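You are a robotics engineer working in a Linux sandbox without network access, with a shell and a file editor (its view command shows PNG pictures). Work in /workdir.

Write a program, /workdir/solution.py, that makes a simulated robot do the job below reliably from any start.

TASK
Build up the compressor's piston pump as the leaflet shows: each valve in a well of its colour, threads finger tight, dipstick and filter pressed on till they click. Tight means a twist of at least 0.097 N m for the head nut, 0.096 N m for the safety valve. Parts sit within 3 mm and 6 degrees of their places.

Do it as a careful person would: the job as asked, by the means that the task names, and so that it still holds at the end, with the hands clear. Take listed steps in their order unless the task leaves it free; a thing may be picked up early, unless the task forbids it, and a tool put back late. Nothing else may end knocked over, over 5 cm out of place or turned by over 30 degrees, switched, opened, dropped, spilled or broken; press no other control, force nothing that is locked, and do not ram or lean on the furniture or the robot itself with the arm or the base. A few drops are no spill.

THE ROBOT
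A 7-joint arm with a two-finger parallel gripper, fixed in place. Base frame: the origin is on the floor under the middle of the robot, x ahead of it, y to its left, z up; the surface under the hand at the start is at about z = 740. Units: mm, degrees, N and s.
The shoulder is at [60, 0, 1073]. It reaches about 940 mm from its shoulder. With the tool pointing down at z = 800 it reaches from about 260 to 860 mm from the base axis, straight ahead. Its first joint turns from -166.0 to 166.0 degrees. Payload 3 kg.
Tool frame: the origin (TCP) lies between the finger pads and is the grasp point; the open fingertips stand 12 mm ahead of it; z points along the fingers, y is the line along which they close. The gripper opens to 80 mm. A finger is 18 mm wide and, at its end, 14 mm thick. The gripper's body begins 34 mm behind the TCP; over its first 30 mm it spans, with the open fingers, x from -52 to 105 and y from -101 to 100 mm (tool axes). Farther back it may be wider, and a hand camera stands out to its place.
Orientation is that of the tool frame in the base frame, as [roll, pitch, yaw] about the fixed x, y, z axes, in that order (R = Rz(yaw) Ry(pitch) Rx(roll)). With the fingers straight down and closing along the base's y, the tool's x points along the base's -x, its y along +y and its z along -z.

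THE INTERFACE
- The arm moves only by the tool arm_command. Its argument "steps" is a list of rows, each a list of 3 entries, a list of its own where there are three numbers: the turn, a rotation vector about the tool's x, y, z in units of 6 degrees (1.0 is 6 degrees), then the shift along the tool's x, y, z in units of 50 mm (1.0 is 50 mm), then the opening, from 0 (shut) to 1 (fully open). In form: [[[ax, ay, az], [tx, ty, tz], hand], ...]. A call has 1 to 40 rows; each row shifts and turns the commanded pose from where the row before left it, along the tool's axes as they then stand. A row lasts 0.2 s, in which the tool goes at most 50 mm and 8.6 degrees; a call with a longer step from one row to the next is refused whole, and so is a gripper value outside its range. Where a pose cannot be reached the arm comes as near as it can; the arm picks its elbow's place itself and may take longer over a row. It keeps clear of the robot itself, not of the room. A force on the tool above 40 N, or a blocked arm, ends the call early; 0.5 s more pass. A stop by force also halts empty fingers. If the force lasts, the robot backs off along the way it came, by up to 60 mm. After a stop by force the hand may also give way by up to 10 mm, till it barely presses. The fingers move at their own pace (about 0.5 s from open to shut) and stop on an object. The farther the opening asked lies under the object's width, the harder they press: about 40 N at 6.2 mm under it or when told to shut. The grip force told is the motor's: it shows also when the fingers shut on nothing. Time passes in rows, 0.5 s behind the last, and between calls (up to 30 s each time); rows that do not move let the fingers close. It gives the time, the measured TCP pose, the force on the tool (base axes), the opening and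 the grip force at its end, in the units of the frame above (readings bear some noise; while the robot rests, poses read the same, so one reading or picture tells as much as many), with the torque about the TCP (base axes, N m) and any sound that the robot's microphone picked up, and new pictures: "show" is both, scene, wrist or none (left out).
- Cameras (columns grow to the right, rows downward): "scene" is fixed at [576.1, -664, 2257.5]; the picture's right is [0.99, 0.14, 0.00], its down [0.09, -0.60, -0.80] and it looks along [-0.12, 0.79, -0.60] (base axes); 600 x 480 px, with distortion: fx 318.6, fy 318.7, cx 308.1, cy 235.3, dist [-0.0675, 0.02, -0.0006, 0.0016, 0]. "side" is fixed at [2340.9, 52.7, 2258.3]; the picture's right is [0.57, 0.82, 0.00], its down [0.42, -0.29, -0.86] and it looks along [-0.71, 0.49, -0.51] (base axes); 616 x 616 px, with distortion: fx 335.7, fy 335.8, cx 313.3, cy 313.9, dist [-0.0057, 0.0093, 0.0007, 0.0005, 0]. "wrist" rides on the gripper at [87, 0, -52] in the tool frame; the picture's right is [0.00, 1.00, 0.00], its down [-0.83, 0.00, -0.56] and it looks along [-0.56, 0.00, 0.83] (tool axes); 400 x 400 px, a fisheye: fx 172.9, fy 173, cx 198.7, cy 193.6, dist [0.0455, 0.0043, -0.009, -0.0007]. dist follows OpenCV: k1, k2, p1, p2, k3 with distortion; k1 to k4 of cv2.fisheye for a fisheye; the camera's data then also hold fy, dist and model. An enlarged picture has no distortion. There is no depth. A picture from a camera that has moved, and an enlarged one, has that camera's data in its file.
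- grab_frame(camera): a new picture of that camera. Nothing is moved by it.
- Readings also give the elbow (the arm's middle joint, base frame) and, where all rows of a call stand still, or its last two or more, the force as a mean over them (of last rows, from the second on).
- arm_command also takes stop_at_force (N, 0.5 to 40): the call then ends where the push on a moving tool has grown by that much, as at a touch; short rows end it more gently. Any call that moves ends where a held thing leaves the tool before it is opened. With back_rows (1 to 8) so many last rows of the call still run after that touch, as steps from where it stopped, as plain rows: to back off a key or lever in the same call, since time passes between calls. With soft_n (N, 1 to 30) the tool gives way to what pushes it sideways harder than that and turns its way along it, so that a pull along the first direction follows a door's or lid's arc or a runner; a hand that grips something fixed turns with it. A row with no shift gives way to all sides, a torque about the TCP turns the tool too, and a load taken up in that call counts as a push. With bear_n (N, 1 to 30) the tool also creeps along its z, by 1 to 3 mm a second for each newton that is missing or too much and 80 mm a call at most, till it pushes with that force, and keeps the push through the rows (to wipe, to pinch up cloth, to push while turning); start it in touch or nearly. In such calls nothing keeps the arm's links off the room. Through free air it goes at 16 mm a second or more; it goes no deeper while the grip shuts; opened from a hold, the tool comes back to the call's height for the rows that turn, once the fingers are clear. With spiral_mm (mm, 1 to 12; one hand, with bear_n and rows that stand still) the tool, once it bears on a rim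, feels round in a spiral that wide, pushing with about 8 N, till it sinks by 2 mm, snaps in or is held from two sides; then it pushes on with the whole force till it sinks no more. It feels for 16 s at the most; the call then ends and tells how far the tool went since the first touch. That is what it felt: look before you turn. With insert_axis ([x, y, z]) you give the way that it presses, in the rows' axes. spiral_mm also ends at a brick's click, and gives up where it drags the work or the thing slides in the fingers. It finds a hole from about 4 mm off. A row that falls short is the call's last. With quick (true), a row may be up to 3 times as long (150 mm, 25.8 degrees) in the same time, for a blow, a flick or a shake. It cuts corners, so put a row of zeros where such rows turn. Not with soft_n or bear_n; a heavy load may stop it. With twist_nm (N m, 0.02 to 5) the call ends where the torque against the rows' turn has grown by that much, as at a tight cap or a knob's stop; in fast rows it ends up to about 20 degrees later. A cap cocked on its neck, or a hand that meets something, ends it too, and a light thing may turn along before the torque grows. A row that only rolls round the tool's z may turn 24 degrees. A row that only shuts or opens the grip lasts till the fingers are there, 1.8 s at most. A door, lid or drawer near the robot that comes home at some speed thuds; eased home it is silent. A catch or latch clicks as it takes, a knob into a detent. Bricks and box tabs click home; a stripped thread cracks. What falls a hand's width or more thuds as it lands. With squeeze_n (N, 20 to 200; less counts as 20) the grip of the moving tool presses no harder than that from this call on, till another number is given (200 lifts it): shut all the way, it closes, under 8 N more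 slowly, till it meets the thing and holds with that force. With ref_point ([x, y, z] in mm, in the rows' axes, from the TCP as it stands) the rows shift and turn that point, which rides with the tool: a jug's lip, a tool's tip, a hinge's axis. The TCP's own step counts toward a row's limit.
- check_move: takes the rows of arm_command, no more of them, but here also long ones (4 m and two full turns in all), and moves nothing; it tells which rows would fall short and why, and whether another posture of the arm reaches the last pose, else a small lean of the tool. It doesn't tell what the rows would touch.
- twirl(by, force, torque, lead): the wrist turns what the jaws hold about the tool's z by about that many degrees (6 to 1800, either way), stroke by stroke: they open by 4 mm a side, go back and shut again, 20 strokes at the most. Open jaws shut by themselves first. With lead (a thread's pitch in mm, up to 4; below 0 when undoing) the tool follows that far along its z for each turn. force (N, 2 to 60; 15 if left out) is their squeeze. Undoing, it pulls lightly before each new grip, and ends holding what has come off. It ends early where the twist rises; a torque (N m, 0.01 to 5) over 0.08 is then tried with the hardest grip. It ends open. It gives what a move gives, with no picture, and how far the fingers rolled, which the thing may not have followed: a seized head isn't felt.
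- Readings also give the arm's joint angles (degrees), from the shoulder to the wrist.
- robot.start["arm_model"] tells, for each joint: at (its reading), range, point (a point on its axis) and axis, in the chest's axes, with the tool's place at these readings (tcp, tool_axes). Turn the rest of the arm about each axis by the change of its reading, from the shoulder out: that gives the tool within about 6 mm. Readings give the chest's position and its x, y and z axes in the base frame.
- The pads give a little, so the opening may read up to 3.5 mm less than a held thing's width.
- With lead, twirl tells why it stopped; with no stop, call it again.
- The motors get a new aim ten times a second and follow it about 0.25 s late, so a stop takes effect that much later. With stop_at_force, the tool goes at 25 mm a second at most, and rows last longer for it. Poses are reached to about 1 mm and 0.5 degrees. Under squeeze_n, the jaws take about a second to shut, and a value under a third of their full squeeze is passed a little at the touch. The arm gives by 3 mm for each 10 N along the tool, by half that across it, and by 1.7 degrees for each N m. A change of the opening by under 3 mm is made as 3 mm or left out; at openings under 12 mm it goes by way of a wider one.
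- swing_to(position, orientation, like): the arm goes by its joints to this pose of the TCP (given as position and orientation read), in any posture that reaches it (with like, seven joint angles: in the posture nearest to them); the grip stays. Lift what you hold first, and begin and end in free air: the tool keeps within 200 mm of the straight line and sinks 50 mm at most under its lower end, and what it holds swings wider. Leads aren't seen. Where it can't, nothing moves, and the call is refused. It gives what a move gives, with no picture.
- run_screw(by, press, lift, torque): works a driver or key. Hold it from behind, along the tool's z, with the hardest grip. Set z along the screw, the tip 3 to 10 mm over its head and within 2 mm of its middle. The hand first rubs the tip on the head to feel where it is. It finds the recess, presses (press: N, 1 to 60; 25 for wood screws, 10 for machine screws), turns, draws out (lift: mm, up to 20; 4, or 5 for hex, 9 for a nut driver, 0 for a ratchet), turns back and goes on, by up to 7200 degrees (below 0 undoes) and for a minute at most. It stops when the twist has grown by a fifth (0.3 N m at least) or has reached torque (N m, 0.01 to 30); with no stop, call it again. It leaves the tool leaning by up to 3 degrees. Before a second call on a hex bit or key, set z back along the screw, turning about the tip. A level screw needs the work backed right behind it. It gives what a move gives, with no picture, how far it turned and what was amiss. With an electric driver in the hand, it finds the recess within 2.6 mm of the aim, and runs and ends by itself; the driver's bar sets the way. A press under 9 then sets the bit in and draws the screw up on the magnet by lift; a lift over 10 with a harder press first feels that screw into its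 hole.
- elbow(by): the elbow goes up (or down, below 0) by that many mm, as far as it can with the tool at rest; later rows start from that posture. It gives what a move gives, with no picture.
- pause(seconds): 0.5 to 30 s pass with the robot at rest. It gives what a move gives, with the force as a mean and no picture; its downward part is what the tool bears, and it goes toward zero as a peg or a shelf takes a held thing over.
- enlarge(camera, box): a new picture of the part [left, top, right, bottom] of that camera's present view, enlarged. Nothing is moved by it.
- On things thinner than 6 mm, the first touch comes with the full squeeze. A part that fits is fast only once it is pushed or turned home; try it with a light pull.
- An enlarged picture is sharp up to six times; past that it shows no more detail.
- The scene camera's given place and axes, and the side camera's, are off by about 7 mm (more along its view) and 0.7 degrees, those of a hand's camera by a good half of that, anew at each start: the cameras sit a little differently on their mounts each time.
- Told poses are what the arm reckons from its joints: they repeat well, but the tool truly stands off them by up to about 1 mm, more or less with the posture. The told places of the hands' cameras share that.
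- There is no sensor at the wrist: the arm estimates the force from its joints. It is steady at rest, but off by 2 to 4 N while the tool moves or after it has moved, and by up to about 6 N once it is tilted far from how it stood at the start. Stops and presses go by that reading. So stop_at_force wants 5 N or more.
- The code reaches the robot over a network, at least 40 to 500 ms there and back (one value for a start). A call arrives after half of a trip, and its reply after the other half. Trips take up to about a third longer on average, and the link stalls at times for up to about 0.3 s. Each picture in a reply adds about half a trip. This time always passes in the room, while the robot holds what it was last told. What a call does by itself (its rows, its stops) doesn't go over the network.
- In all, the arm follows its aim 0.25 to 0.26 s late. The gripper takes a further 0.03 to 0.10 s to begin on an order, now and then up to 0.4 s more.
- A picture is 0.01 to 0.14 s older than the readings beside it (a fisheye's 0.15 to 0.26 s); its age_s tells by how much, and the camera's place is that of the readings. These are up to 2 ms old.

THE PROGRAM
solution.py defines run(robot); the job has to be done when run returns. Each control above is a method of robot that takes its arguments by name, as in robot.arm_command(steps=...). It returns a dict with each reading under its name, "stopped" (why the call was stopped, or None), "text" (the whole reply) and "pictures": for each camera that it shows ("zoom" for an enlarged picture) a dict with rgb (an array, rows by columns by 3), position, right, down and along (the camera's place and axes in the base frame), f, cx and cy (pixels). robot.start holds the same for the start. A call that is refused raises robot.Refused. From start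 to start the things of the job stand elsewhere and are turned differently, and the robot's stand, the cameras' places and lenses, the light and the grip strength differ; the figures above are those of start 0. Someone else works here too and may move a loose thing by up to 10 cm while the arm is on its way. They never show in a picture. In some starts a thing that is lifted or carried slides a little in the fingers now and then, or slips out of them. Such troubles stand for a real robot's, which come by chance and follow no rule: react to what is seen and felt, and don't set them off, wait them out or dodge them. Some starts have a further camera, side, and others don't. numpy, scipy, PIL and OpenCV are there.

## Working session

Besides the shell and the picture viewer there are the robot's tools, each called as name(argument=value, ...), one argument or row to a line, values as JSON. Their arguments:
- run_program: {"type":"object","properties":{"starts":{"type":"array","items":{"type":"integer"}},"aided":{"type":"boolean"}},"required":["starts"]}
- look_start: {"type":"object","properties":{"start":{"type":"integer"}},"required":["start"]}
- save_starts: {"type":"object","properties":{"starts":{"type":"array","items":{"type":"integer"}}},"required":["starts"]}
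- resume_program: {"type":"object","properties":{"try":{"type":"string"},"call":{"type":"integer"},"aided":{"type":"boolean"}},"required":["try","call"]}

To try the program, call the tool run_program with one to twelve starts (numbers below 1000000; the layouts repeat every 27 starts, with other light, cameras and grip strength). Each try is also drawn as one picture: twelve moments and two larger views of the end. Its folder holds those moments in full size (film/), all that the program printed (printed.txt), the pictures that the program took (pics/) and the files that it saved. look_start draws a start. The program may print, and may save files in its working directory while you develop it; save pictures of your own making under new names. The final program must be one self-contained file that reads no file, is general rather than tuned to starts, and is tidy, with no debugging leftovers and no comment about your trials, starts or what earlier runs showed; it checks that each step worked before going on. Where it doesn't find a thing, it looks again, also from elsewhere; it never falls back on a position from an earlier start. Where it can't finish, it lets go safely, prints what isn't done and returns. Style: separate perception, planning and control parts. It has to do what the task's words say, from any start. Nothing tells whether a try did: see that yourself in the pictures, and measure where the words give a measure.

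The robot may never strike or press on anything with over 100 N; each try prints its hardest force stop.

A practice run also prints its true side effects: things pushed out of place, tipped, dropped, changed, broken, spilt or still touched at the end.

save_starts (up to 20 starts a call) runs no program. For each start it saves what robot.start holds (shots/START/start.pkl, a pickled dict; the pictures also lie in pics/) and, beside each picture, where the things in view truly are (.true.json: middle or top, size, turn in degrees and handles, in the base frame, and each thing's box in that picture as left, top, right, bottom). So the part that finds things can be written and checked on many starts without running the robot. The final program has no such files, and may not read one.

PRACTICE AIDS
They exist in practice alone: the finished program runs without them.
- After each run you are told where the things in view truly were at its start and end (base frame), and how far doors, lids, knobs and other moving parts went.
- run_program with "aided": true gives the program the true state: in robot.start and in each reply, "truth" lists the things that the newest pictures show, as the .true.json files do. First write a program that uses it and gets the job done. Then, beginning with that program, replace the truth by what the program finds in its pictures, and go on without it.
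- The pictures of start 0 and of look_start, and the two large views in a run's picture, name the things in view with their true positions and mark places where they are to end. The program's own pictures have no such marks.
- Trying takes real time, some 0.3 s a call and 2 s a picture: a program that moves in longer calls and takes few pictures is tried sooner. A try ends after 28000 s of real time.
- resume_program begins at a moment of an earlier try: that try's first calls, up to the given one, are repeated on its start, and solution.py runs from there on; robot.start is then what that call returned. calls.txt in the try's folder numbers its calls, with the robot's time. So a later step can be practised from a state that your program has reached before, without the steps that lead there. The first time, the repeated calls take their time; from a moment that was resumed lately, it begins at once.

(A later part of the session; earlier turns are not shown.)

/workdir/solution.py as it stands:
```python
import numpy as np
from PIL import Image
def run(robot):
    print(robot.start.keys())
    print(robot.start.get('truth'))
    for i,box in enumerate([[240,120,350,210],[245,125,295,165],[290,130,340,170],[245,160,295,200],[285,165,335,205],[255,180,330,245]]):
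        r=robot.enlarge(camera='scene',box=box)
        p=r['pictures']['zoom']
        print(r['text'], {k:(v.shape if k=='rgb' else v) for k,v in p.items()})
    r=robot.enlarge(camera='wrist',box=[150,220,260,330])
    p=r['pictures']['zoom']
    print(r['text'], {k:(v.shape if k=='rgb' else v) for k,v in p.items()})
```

```bash
cd /workdir; ls -R runs; cat runs/003_start2/calls.txt
```

```text
runs:
003_start2

runs/003_start2:
calls.txt
film
film.png
pics
printed.txt
solution.py

runs/003_start2/film:
00_0s.png
01_0s.png
02_0s.png
03_0s.png
04_0s.png
05_0s.png
06_2s.png
07_2s.png
08_2s.png
09_2s.png
10_2s.png
11_2s.png

runs/003_start2/pics:
000_scene.json
000_scene.png
000_side.json
000_side.png
000_wrist.json
000_wrist.png
001_zoom.json
001_zoom.png
002_zoom.json
002_zoom.png
003_zoom.json
003_zoom.png
004_zoom.json
004_zoom.png
005_zoom.json
005_zoom.png
006_zoom.json
006_zoom.png
007_zoom.json
007_zoom.png
1 0.1 s enlarge
2 0.4 s enlarge
3 0.7 s enlarge
4 1.0 s enlarge
5 1.3 s enlarge
6 1.6 s enlarge
7 1.9 s enlarge
```

View /workdir/runs/003_start2/film.png

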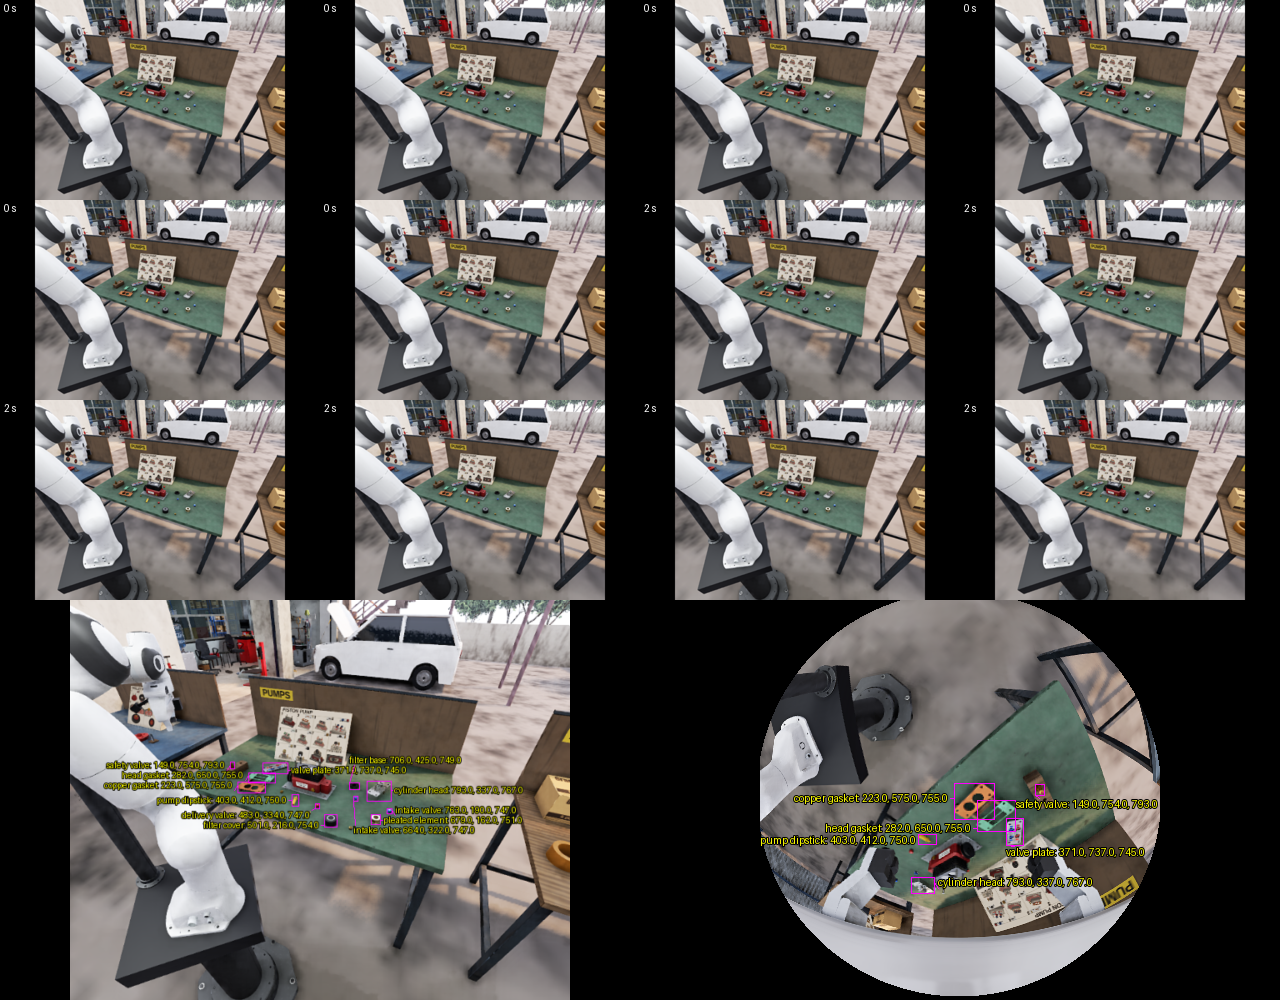

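View /workdir/runs/003_start2/pics/001_zoom.png

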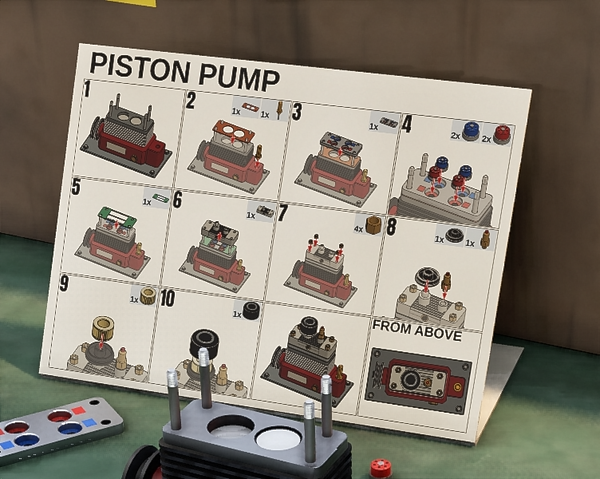

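View /workdir/runs/003_start2/pics/006_zoom.png

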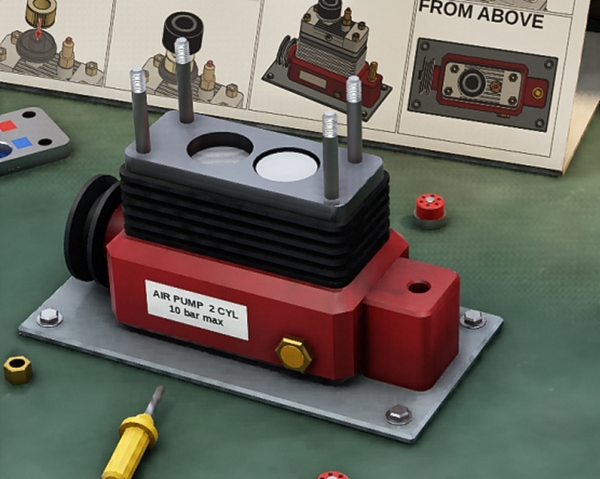

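```bash
mkdir -p /workdir/dev && cd /workdir/dev && cat > base0.py <<'EOF'
import numpy as np, cv2, pickle
from scipy.spatial.transform import Rotation as Rot

def R_of(o): return Rot.from_euler('xyz', o, degrees=True).as_matrix()
def Rz(a):
    a=np.radians(a); c,s=np.cos(a),np.sin(a); return np.array([[c,-s,0],[s,c,0],[0,0,1.]])
def Ry(a):
    a=np.radians(a); c,s=np.cos(a),np.sin(a); return np.array([[c,0,s],[0,1,0],[-s,0,c]])
def Rx(a):
    a=np.radians(a); c,s=np.cos(a),np.sin(a); return np.array([[1,0,0],[0,c,-s],[0,s,c]])
def down(az, tilt=0.):
    "tool pointing down, camera looking along azimuth az; tilt>0 leans the fingers toward az"
    return Rz(az) @ Ry(-tilt) @ np.diag([-1.,1,-1])
def project(pic, P):
    P=np.atleast_2d(P); d=P-pic['position']
    c=np.stack([d@pic['right'],d@pic['down'],d@pic['along']],-1)
    fy=pic.get('fy',pic['f'])
    if pic.get('model')=='fisheye':
        r=np.hypot(c[:,0],c[:,1]); th=np.arctan2(r,c[:,2]); k=pic['dist']
        td=th*(1+k[0]*th**2+k[1]*th**4+k[2]*th**6+k[3]*th**8); s=td/np.maximum(r,1e-9)
        x,y=c[:,0]*s,c[:,1]*s
    else:
        x,y=c[:,0]/c[:,2],c[:,1]/c[:,2]
        if 'dist' in pic:
            k1,k2,p1,p2,k3=pic['dist']; r2=x*x+y*y; q=1+k1*r2+k2*r2*r2+k3*r2**3
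            x,y=x*q+2*p1*x*y+p2*(r2+2*x*x), y*q+p1*(r2+2*y*y)+2*p2*x*y
    return np.stack([pic['f']*x+pic['cx'],fy*y+pic['cy']],-1)

class Arm:
    def __init__(s, robot):
        s.robot=robot; s.r=robot.start; s.hand=min(1,s.r['opening']/80); s.log=[]; s.wrist=s.r['pictures'].get('wrist'); s.truth={}
    @property
    def p(s): return np.array(s.r['position'],float)
    @property
    def R(s): return R_of(s.r['orientation'])
    def took(s,r,tag=''):
        s.r=r
        if 'wrist' in r.get('pictures',{}): s.wrist=r['pictures']['wrist']
        return r
    def rows(s,p0,R0,p1,R1,hand,v=45.,w=8.):
        rv=Rot.from_matrix(R0.T@R1).as_rotvec(degrees=True)
        n=int(max(1,np.ceil(np.linalg.norm(p1-p0)/v),np.ceil(np.linalg.norm(rv)/w)))
        out=[];R=R0;dR=Rot.from_rotvec(rv/n,degrees=True).as_matrix()
        for i in range(n):
            out.append([list(rv/n/6),list(R.T@(p1-p0)/n/50),hand]); R=R@dR
        return out
    def go(s,p,R=None,hand=None,v=45.,w=8.,**kw):
        if hand is not None: s.hand=hand
        R=s.R if R is None else R
        rows=s.rows(s.p,s.R,np.array(p,float),R,s.hand,v,w)
        kw.setdefault('show','none')
        while rows:
            r=s.took(s.robot.arm_command(steps=[[list(map(float,a)),list(map(float,b)),float(c)] for a,b,c in rows[:40]],**kw)); rows=rows[40:]
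            if r['stopped']: print('STOP',r['stopped']); break
        return r
    def zoom(s,P,half,cam='wrist',tag=''):
        pic=s.wrist if cam=='wrist' else s.robot.start['pictures'][cam]
        if cam=='wrist':
            pic=dict(pic); R=s.R
            pic.update(position=s.p+R@[87,0,-52.7],right=R@[0,1,0],down=R@[-.8264,0,-.5632],along=R@[-.5632,0,.8264])
        u,v=project(pic,np.array(P,float))[0]
        r=s.robot.enlarge(camera=cam,box=[float(u-half),float(v-half),float(u+half),float(v+half)])
        z=r['pictures']['zoom']; z['tcp']=s.p; z['R']=s.R; z['tag']=tag; z['truth']=r.get('truth'); z['box']=[u-half,v-half,u+half,v+half]
        s.log.append(z); return z
    def frame(s,tag=''):
        r=s.robot.grab_frame(camera='wrist'); z=r['pictures']['wrist']; z['tcp']=s.p; z['R']=s.R; z['tag']=tag; z['truth']=r.get('truth'); s.log.append(z); s.wrist=z; return z
    def save(s): pickle.dump(s.log,open('log.pkl','wb'))
EOF
cat > e1.py <<'EOF'
def run(robot):
    a=Arm(robot)
    az=52.
    u=np.array([np.cos(np.radians(az)),np.sin(np.radians(az)),0])
    r=a.go([470,470,1100],down(az,15),show='both')
    print(r['text']); print(r.keys())
    a.frame()
    r=a.go([520,540,1040],down(az,20),show='both')
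    print(r['text'])
    a.frame()
    for y in (60,110,160,210):
        for x in (110,170,230,290):
            r=robot.enlarge(camera='wrist',box=[x-35,y-35,x+35,y+35])
    a.save()
EOF
cat base0.py e1.py > ../solution.py
```

```text
(no output)
```

run_program(
  starts=[2],
  aided=true,
)

```text
start 2: the program ran to its end; ended at 10 s after 20 calls; force stops 0; side effects: none; picture: runs/004_start2/film.png
truly, at the start (base frame, mm): copper gasket middle [223.0, 575.0, 755.0], turned -38.0 degrees; valve plate middle [371.0, 737.0, 745.0], turned -170.0 degrees; delivery valve middle [483.0, 334.0, 747.0], turned 142.0 degrees; intake valve middle [664.0, 322.0, 747.0], turned -16.0 degrees; intake valve middle [763.0, 190.0, 747.0], turned -151.0 degrees; head gasket middle [282.0, 650.0, 755.0], turned -38.0 degrees; cylinder head middle [793.0, 337.0, 767.0], turned 30.0 degrees; pleated element middle [679.0, 162.0, 751.0], turned 74.0 degrees; pump dipstick middle [403.0, 412.0, 750.0], turned -58.0 degrees; safety valve middle [149.0, 754.0, 793.0], turned -52.0 degrees; filter base middle [706.0, 425.0, 749.0], turned 143.0 degrees; filter cover middle [501.0, 216.0, 754.0], turned 163.0 degrees
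truly, at the end (base frame, mm): copper gasket middle [223.0, 575.0, 755.0], turned -38.0 degrees; valve plate middle [371.0, 737.0, 745.0], turned -170.0 degrees; delivery valve middle [624.0, 569.0, 747.0], turned -125.0 degrees; delivery valve middle [483.0, 334.0, 747.0], turned 142.0 degrees; intake valve middle [664.0, 322.0, 747.0], turned -16.0 degrees; intake valve middle [763.0, 190.0, 747.0], turned -151.0 degrees; head gasket middle [282.0, 650.0, 755.0], turned -38.0 degrees; cylinder head middle [793.0, 337.0, 767.0], turned 30.0 degrees; pleated element middle [679.0, 162.0, 751.0], turned 74.0 degrees; head nut middle [357.0, 497.0, 745.0], turned 113.0 degrees; pump dipstick middle [403.0, 412.0, 750.0], turned -58.0 degrees; safety valve middle [149.0, 754.0, 793.0], turned -52.0 degrees; filter base middle [706.0, 425.0, 749.0], turned 143.0 degrees; filter cover middle [501.0, 216.0, 754.0], turned 163.0 degrees; leaflet middle [612.0, 794.0, 873.0], turned -38.0 degrees; gasket rest middle [253.0, 612.0, 747.0], turned -38.0 degrees
clock: 3.0
position: [470.5, 470.2, 1099.6]
orientation: [180.0, 15.0, -127.8]
ft_force: [1.7, -0.4, -0.1]
ft_torque: [-0.01, 0.08, 0.04]
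opening: 80.0
finger_force: 0.1
joint angles: [7.5, 6.0, 42.4, 113.1, -4.5, 47.5, -0.5]
elbow: [145.9, 67.1, 1380.9]
joints allow a turn about the tool's z of: [120.0, -240.0]
chest position: [0.2, 0.1, 1073.1]
chest axes: [[1.0, -0.0002, 0.0], [0.0002, 1.0, 0.0], [0.0, 0.0, 1.0]]
dict_keys(['stopped', 'text', 'clock', 'position', 'orientation', 'ft_force', 'ft_torque', 'opening', 'finger_force', 'joint angles', 'elbow', "joints allow a turn about the tool's z of", 'chest position', 'chest axes', 'truth', 'pictures'])
clock: 4.8
position: [519.8, 539.5, 1041.6]
orientation: [179.9, 19.8, -128.1]
ft_force: [-0.1, 0.7, 0.7]
ft_torque: [0.06, -0.17, 0.08]
opening: 80.0
finger_force: 0.0
joint angles: [15.1, 25.3, 38.6, 101.1, -22.1, 40.4, 11.0]
elbow: [233.0, 99.9, 1330.8]
joints allow a turn about the tool's z of: [120.0, -240.0]
chest position: [-0.0, -0.0, 1073.1]
chest axes: [[1.0, 0.0, 0.0001], [0.0, 1.0, 0.0001], [-0.0001, -0.0001, 1.0]]
```

```bash
cd /workdir; ls runs/004_start2 runs/004_start2/pics | head -70; cat > dev/mont.py <<'EOF'
import sys,glob,numpy as np
from PIL import Image, ImageDraw
def mont(ims,cols,out,labels=None,size=None):
    ims=[Image.fromarray(i) if isinstance(i,np.ndarray) else Image.open(i).convert('RGB') for i in ims]
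    if size: ims=[i.resize((size,int(size*i.height/i.width)),Image.LANCZOS) for i in ims]
    w=max(i.width for i in ims);h=max(i.height for i in ims);rows=(len(ims)+cols-1)//cols
    M=Image.new('RGB',(w*cols,h*rows));D=ImageDraw.Draw(M)
    for k,i in enumerate(ims):
        M.paste(i,(k%cols*w,k//cols*h))
        if labels: D.text((k%cols*w+3,k//cols*h+3),str(labels[k]),fill=(255,255,0))
    M.save(out)
if __name__=='__main__':
    fs=sys.argv[3:]; mont(fs,int(sys.argv[2]),sys.argv[1],[f.split('/')[-1][:-4] for f in fs])
EOF
python3 dev/mont.py view/a.png 3 runs/004_start2/pics/00[1-4]_wrist.png; python3 -c "
import glob,sys; sys.path.insert(0,'dev')
from mont import *
fs=sorted(glob.glob('runs/004_start2/pics/*zoom.png'))[::-1]
mont([np.array(Image.open(f))[::-1,::-1] for f in fs],4,'view/b.png')"
```

```text
runs/004_start2:
calls.txt
film
film.png
log.pkl
pics
printed.txt
solution.py

runs/004_start2/pics:
000_scene.json
000_scene.png
000_side.json
000_side.png
000_wrist.json
000_wrist.png
001_scene.json
001_scene.png
001_wrist.json
001_wrist.png
002_wrist.json
002_wrist.png
003_scene.json
003_scene.png
003_wrist.json
003_wrist.png
004_wrist.json
004_wrist.png
005_zoom.json
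005_zoom.png
006_zoom.json
006_zoom.png
007_zoom.json
007_zoom.png
008_zoom.json
008_zoom.png
009_zoom.json
009_zoom.png
010_zoom.json
010_zoom.png
011_zoom.json
011_zoom.png
012_zoom.json
012_zoom.png
013_zoom.json
013_zoom.png
014_zoom.json
014_zoom.png
015_zoom.json
015_zoom.png
016_zoom.json
016_zoom.png
017_zoom.json
017_zoom.png
018_zoom.json
018_zoom.png
019_zoom.json
019_zoom.png
020_zoom.json
020_zoom.png
```

View /workdir/view/b.png

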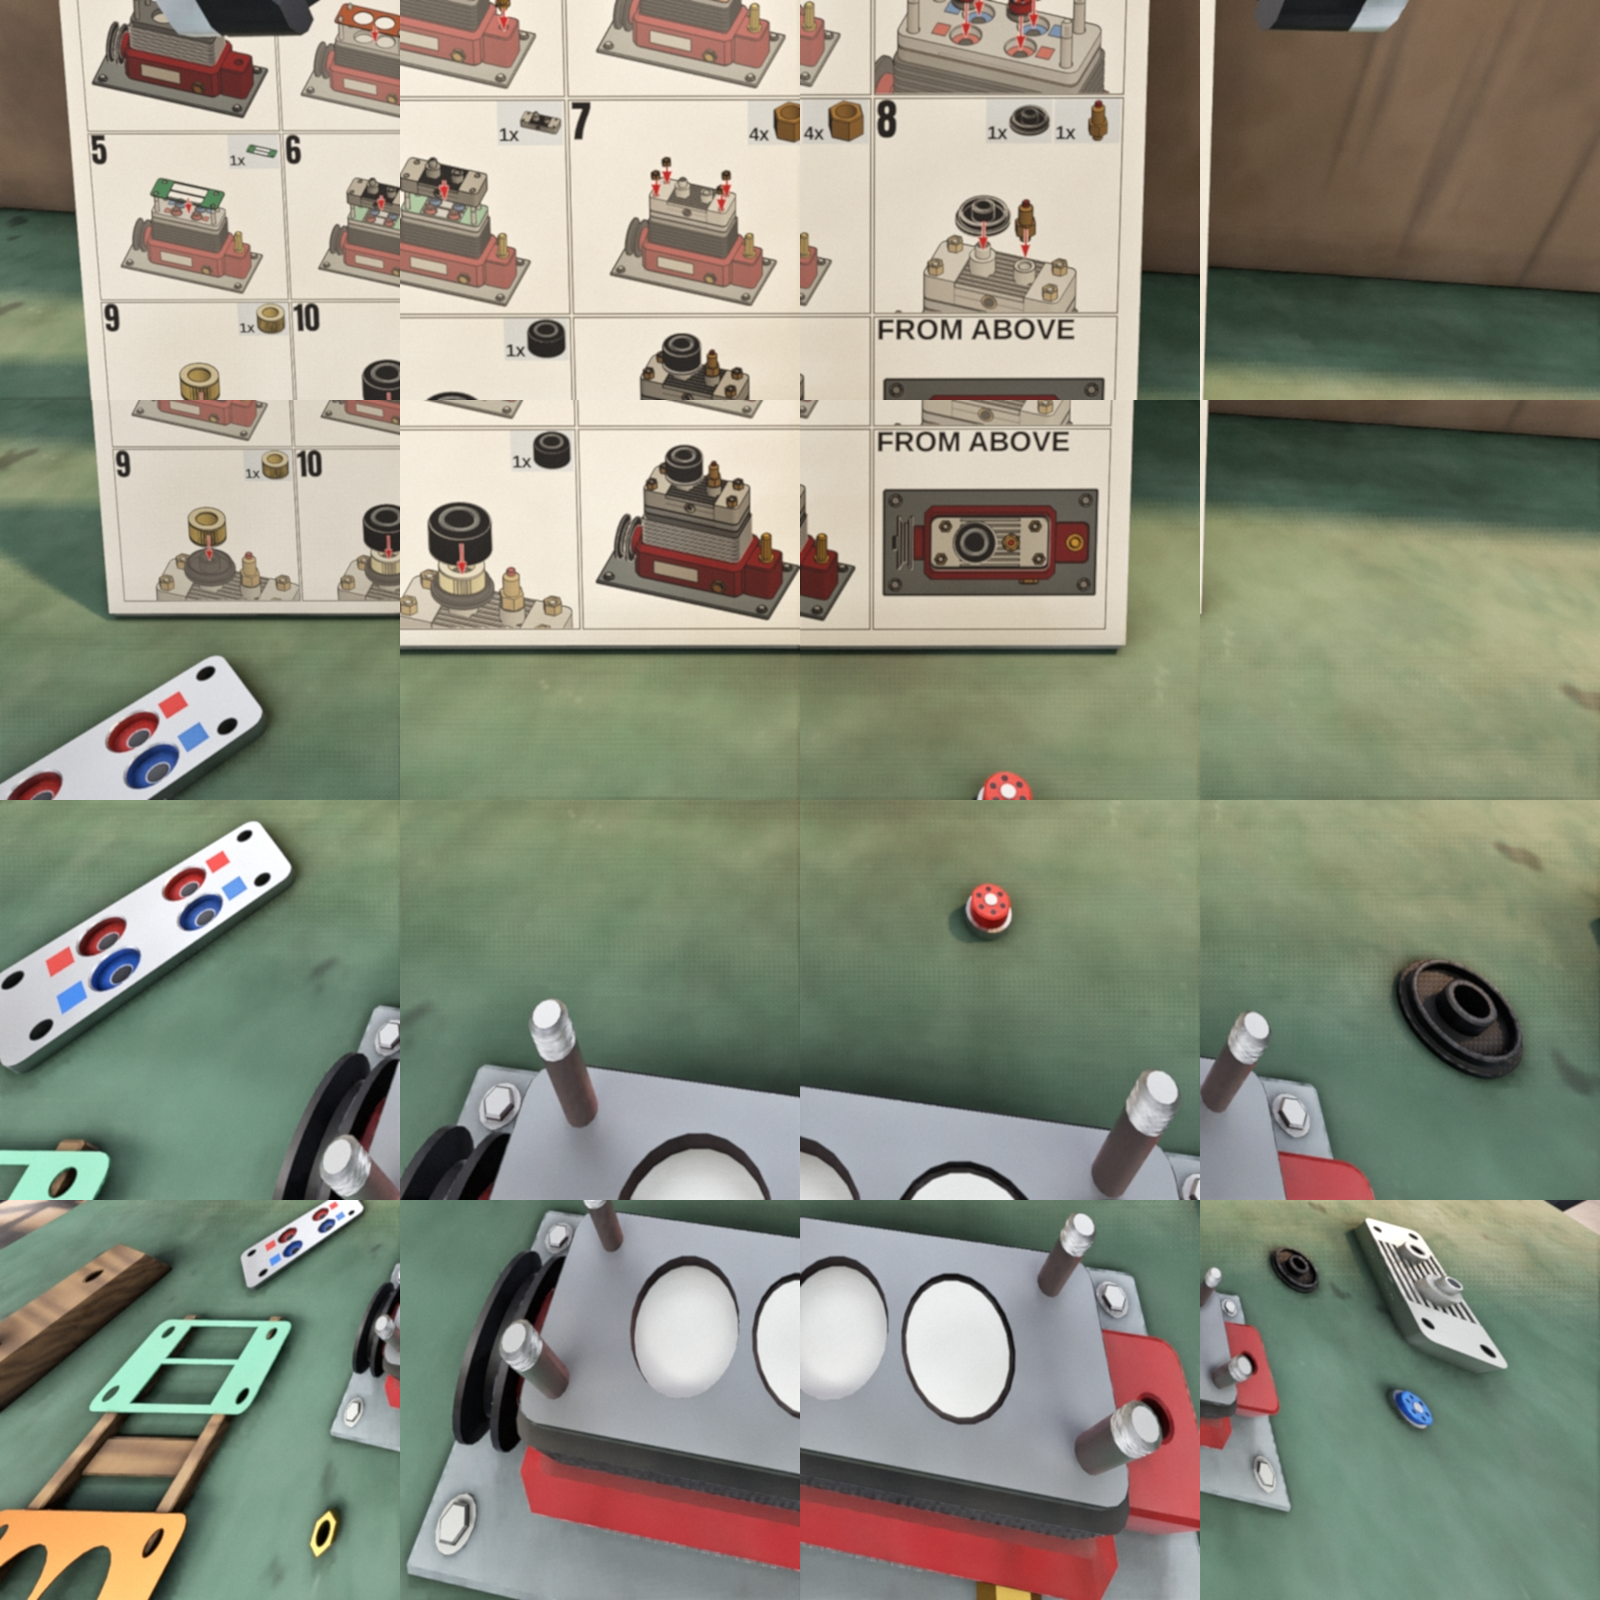

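```bash
cd /workdir/dev; cat > e2.py <<'EOF'
def run(robot):
    a=Arm(robot)
    az=52.
    u=np.array([np.cos(np.radians(az)),np.sin(np.radians(az)),0]); w=np.array([u[1],-u[0],0]); z=np.array([0,0,1.])
    L=np.array([612,794,873.])
    a.go([470,470,1100],down(az,15))
    up=u*np.sin(np.radians(25))+z*np.cos(np.radians(25))
    for dv,dus in ((60,(-40,40,125)),(-25,(-125,-40,125)),(-105,(40,125))):
        for du in dus:
            T=L+w*du+up*dv
            p=T-u*70+z*100
            p[2]=max(p[2],965)
            a.go(p,down(az,25)); a.zoom(T,42,tag='leaf')
    a.go([470,470,1050],down(az,0))
    things={'copper':([223,575,755],70),'headg':([282,650,755],70),'plate':([371,737,745],70),'safety':([149,754,793],35),'dip':([403,412,750],45),'red':([483,334,747],20),'nut':([435,303,745],15),'cover':([501,216,754],35),'elem':([679,162,751],30),'blue':([664,322,747],20),'head':([793,337,767],72),'base':([706,425,749],35)}
    for n,(P,r) in things.items():
        P=np.array(P,float); az=np.degrees(np.arctan2(P[1],P[0])); u=np.array([np.cos(np.radians(az)),np.sin(np.radians(az)),0])
        if n in('dip','red'): az+=90; u=np.array([np.cos(np.radians(az)),np.sin(np.radians(az)),0])
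        a.go([a.p[0],a.p[1],1000])
        a.go(np.r_[P[:2]+u[:2]*87,1000],down(az))
        h=130 if r>50 else 100
        a.go(P+u*87+z*h,down(az)); a.zoom(P,173*r/(h+52)*1.15,tag=n+'_top')
        a.go(P+u*-10+z*(h-30),down(az)); a.zoom(P,max(25,173*r/np.hypot(h+22,97)*1.15),tag=n+'_obl')
    a.frame()
    a.save()
EOF
cat base0.py e2.py > ../solution.py
```

```text
(no output)
```

run_program(
  starts=[2],
  aided=true,
)

```text
start 2: the program ran to its end; ended at 107 s after 91 calls; force stops 2, the hardest at 71 N; side effects: none; picture: runs/005_start2/film.png
truly, at the start (base frame, mm): copper gasket middle [223.0, 575.0, 755.0], turned -38.0 degrees; valve plate middle [371.0, 737.0, 745.0], turned -170.0 degrees; delivery valve middle [483.0, 334.0, 747.0], turned 142.0 degrees; intake valve middle [664.0, 322.0, 747.0], turned -16.0 degrees; intake valve middle [763.0, 190.0, 747.0], turned -151.0 degrees; head gasket middle [282.0, 650.0, 755.0], turned -38.0 degrees; cylinder head middle [793.0, 337.0, 767.0], turned 30.0 degrees; pleated element middle [679.0, 162.0, 751.0], turned 74.0 degrees; pump dipstick middle [403.0, 412.0, 750.0], turned -58.0 degrees; safety valve middle [149.0, 754.0, 793.0], turned -52.0 degrees; filter base middle [706.0, 425.0, 749.0], turned 143.0 degrees; filter cover middle [501.0, 216.0, 754.0], turned 163.0 degrees
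truly, at the end (base frame, mm): copper gasket middle [223.0, 575.0, 755.0], turned -38.0 degrees; valve plate middle [371.0, 737.0, 745.0], turned -170.0 degrees; delivery valve middle [624.0, 569.0, 747.0], turned -125.0 degrees; delivery valve middle [483.0, 334.0, 747.0], turned 142.0 degrees; intake valve middle [664.0, 322.0, 747.0], turned -16.0 degrees; intake valve middle [763.0, 190.0, 747.0], turned -151.0 degrees; head gasket middle [282.0, 650.0, 755.0], turned -38.0 degrees; cylinder head middle [793.0, 337.0, 767.0], turned 30.0 degrees; pleated element middle [679.0, 162.0, 751.0], turned 74.0 degrees; pump dipstick middle [403.0, 412.0, 750.0], turned -58.0 degrees; filter base middle [706.0, 425.0, 749.0], turned 143.0 degrees; filter cover middle [568.0, 234.0, 754.0], turned 163.0 degrees; leaflet middle [612.0, 794.0, 873.0], turned -38.0 degrees
STOP stopped in row 4: the force on the tool passed its limit at 71 N (the readings are from after the stop); the commanded pose is now the measured one
STOP stopped in row 3: the force on the tool passed its limit at 55 N (the readings are from after the stop); the commanded pose is now the measured one
```

```bash
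cd /workdir; cat runs/005_start2/calls.txt | head -50; python3 -c "
import pickle,sys,numpy as np; sys.path.insert(0,'dev')
from mont import *
L=pickle.load(open('runs/005_start2/log.pkl','rb'))
mont([z['rgb'][::-1,::-1].copy() for z in L if z['tag']=='leaf'],3,'view/a.png',size=560)
Z=[z for z in L if z['tag'] not in('leaf','')]
mont([z['rgb'] for z in Z[:12]],4,'view/b.png',[z['tag'] for z in Z[:12]])
mont([z['rgb'] for z in Z[12:]],4,'view/c.png',[z['tag'] for z in Z[12:]])
for z in Z: print(z['tag'],z['tcp'])
"
```

```text
1 3.6 s arm_command
2 6.7 s arm_command
3 6.8 s enlarge
4 8.8 s arm_command
5 9.0 s enlarge
6 10.4 s arm_command
7 10.7 s enlarge
8 12.0 s arm_command
9 12.2 s enlarge
10 13.5 s arm_command
11 13.7 s enlarge
12 15.7 s arm_command
13 15.8 s enlarge
14 17.4 s arm_command
15 17.6 s enlarge
16 18.8 s arm_command
17 18.9 s enlarge
18 21.1 s arm_command
19 22.3 s arm_command
20 24.4 s arm_command
21 25.7 s arm_command
22 25.9 s enlarge
23 27.3 s arm_command
24 27.5 s enlarge
25 29.1 s arm_command
26 31.0 s arm_command
27 32.4 s arm_command
28 32.5 s enlarge
29 34.1 s arm_command
30 34.3 s enlarge
31 36.1 s arm_command
32 37.8 s arm_command
33 39.0 s arm_command
34 39.2 s enlarge
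35 40.9 s arm_command
36 41.0 s enlarge
37 42.8 s arm_command
38 44.2 s arm_command
39 45.3 s arm_command
40 45.5 s enlarge
41 47.7 s arm_command
42 47.9 s enlarge
43 49.5 s arm_command
44 51.7 s arm_command
45 53.2 s arm_command
46 53.4 s enlarge
47 55.1 s arm_command
48 55.3 s enlarge
49 57.0 s arm_command
50 58.1 s arm_command
copper_top [253.9 657.  885.7]
copper_obl [219.8 564.9 854.6]
headg_top [315.2 730.2 885.5]
headg_obl [279.3 640.2 855.3]
plate_top [354.  738.1 997. ]
plate_obl [365.9 728.5 845.7]
safety_top [299.1 761.7 982.8]
safety_obl [147.3 744.2 862.2]
dip_top [340.8 472.6 849.3]
dip_obl [410.3 404.3 819.5]
red_top [433.6 404.5 863.1]
red_obl [442.1 395.4 859.1]
nut_top [506.8 352.7 845. ]
nut_obl [425.4 297.  815.3]
cover_top [582.5 250.6 853.6]
cover_obl [491.7 210.9 823.5]
elem_top [764.8 181.6 851. ]
elem_obl [668.4 160.1 820.5]
blue_top [742.  361.8 846.5]
blue_obl [654.9 318.  817. ]
head_top [775.3 347.5 997.1]
head_obl [783.2 332.5 867.9]
base_top [780.  339.4 990.7]
base_obl [697.5 419.2 819.6]
```

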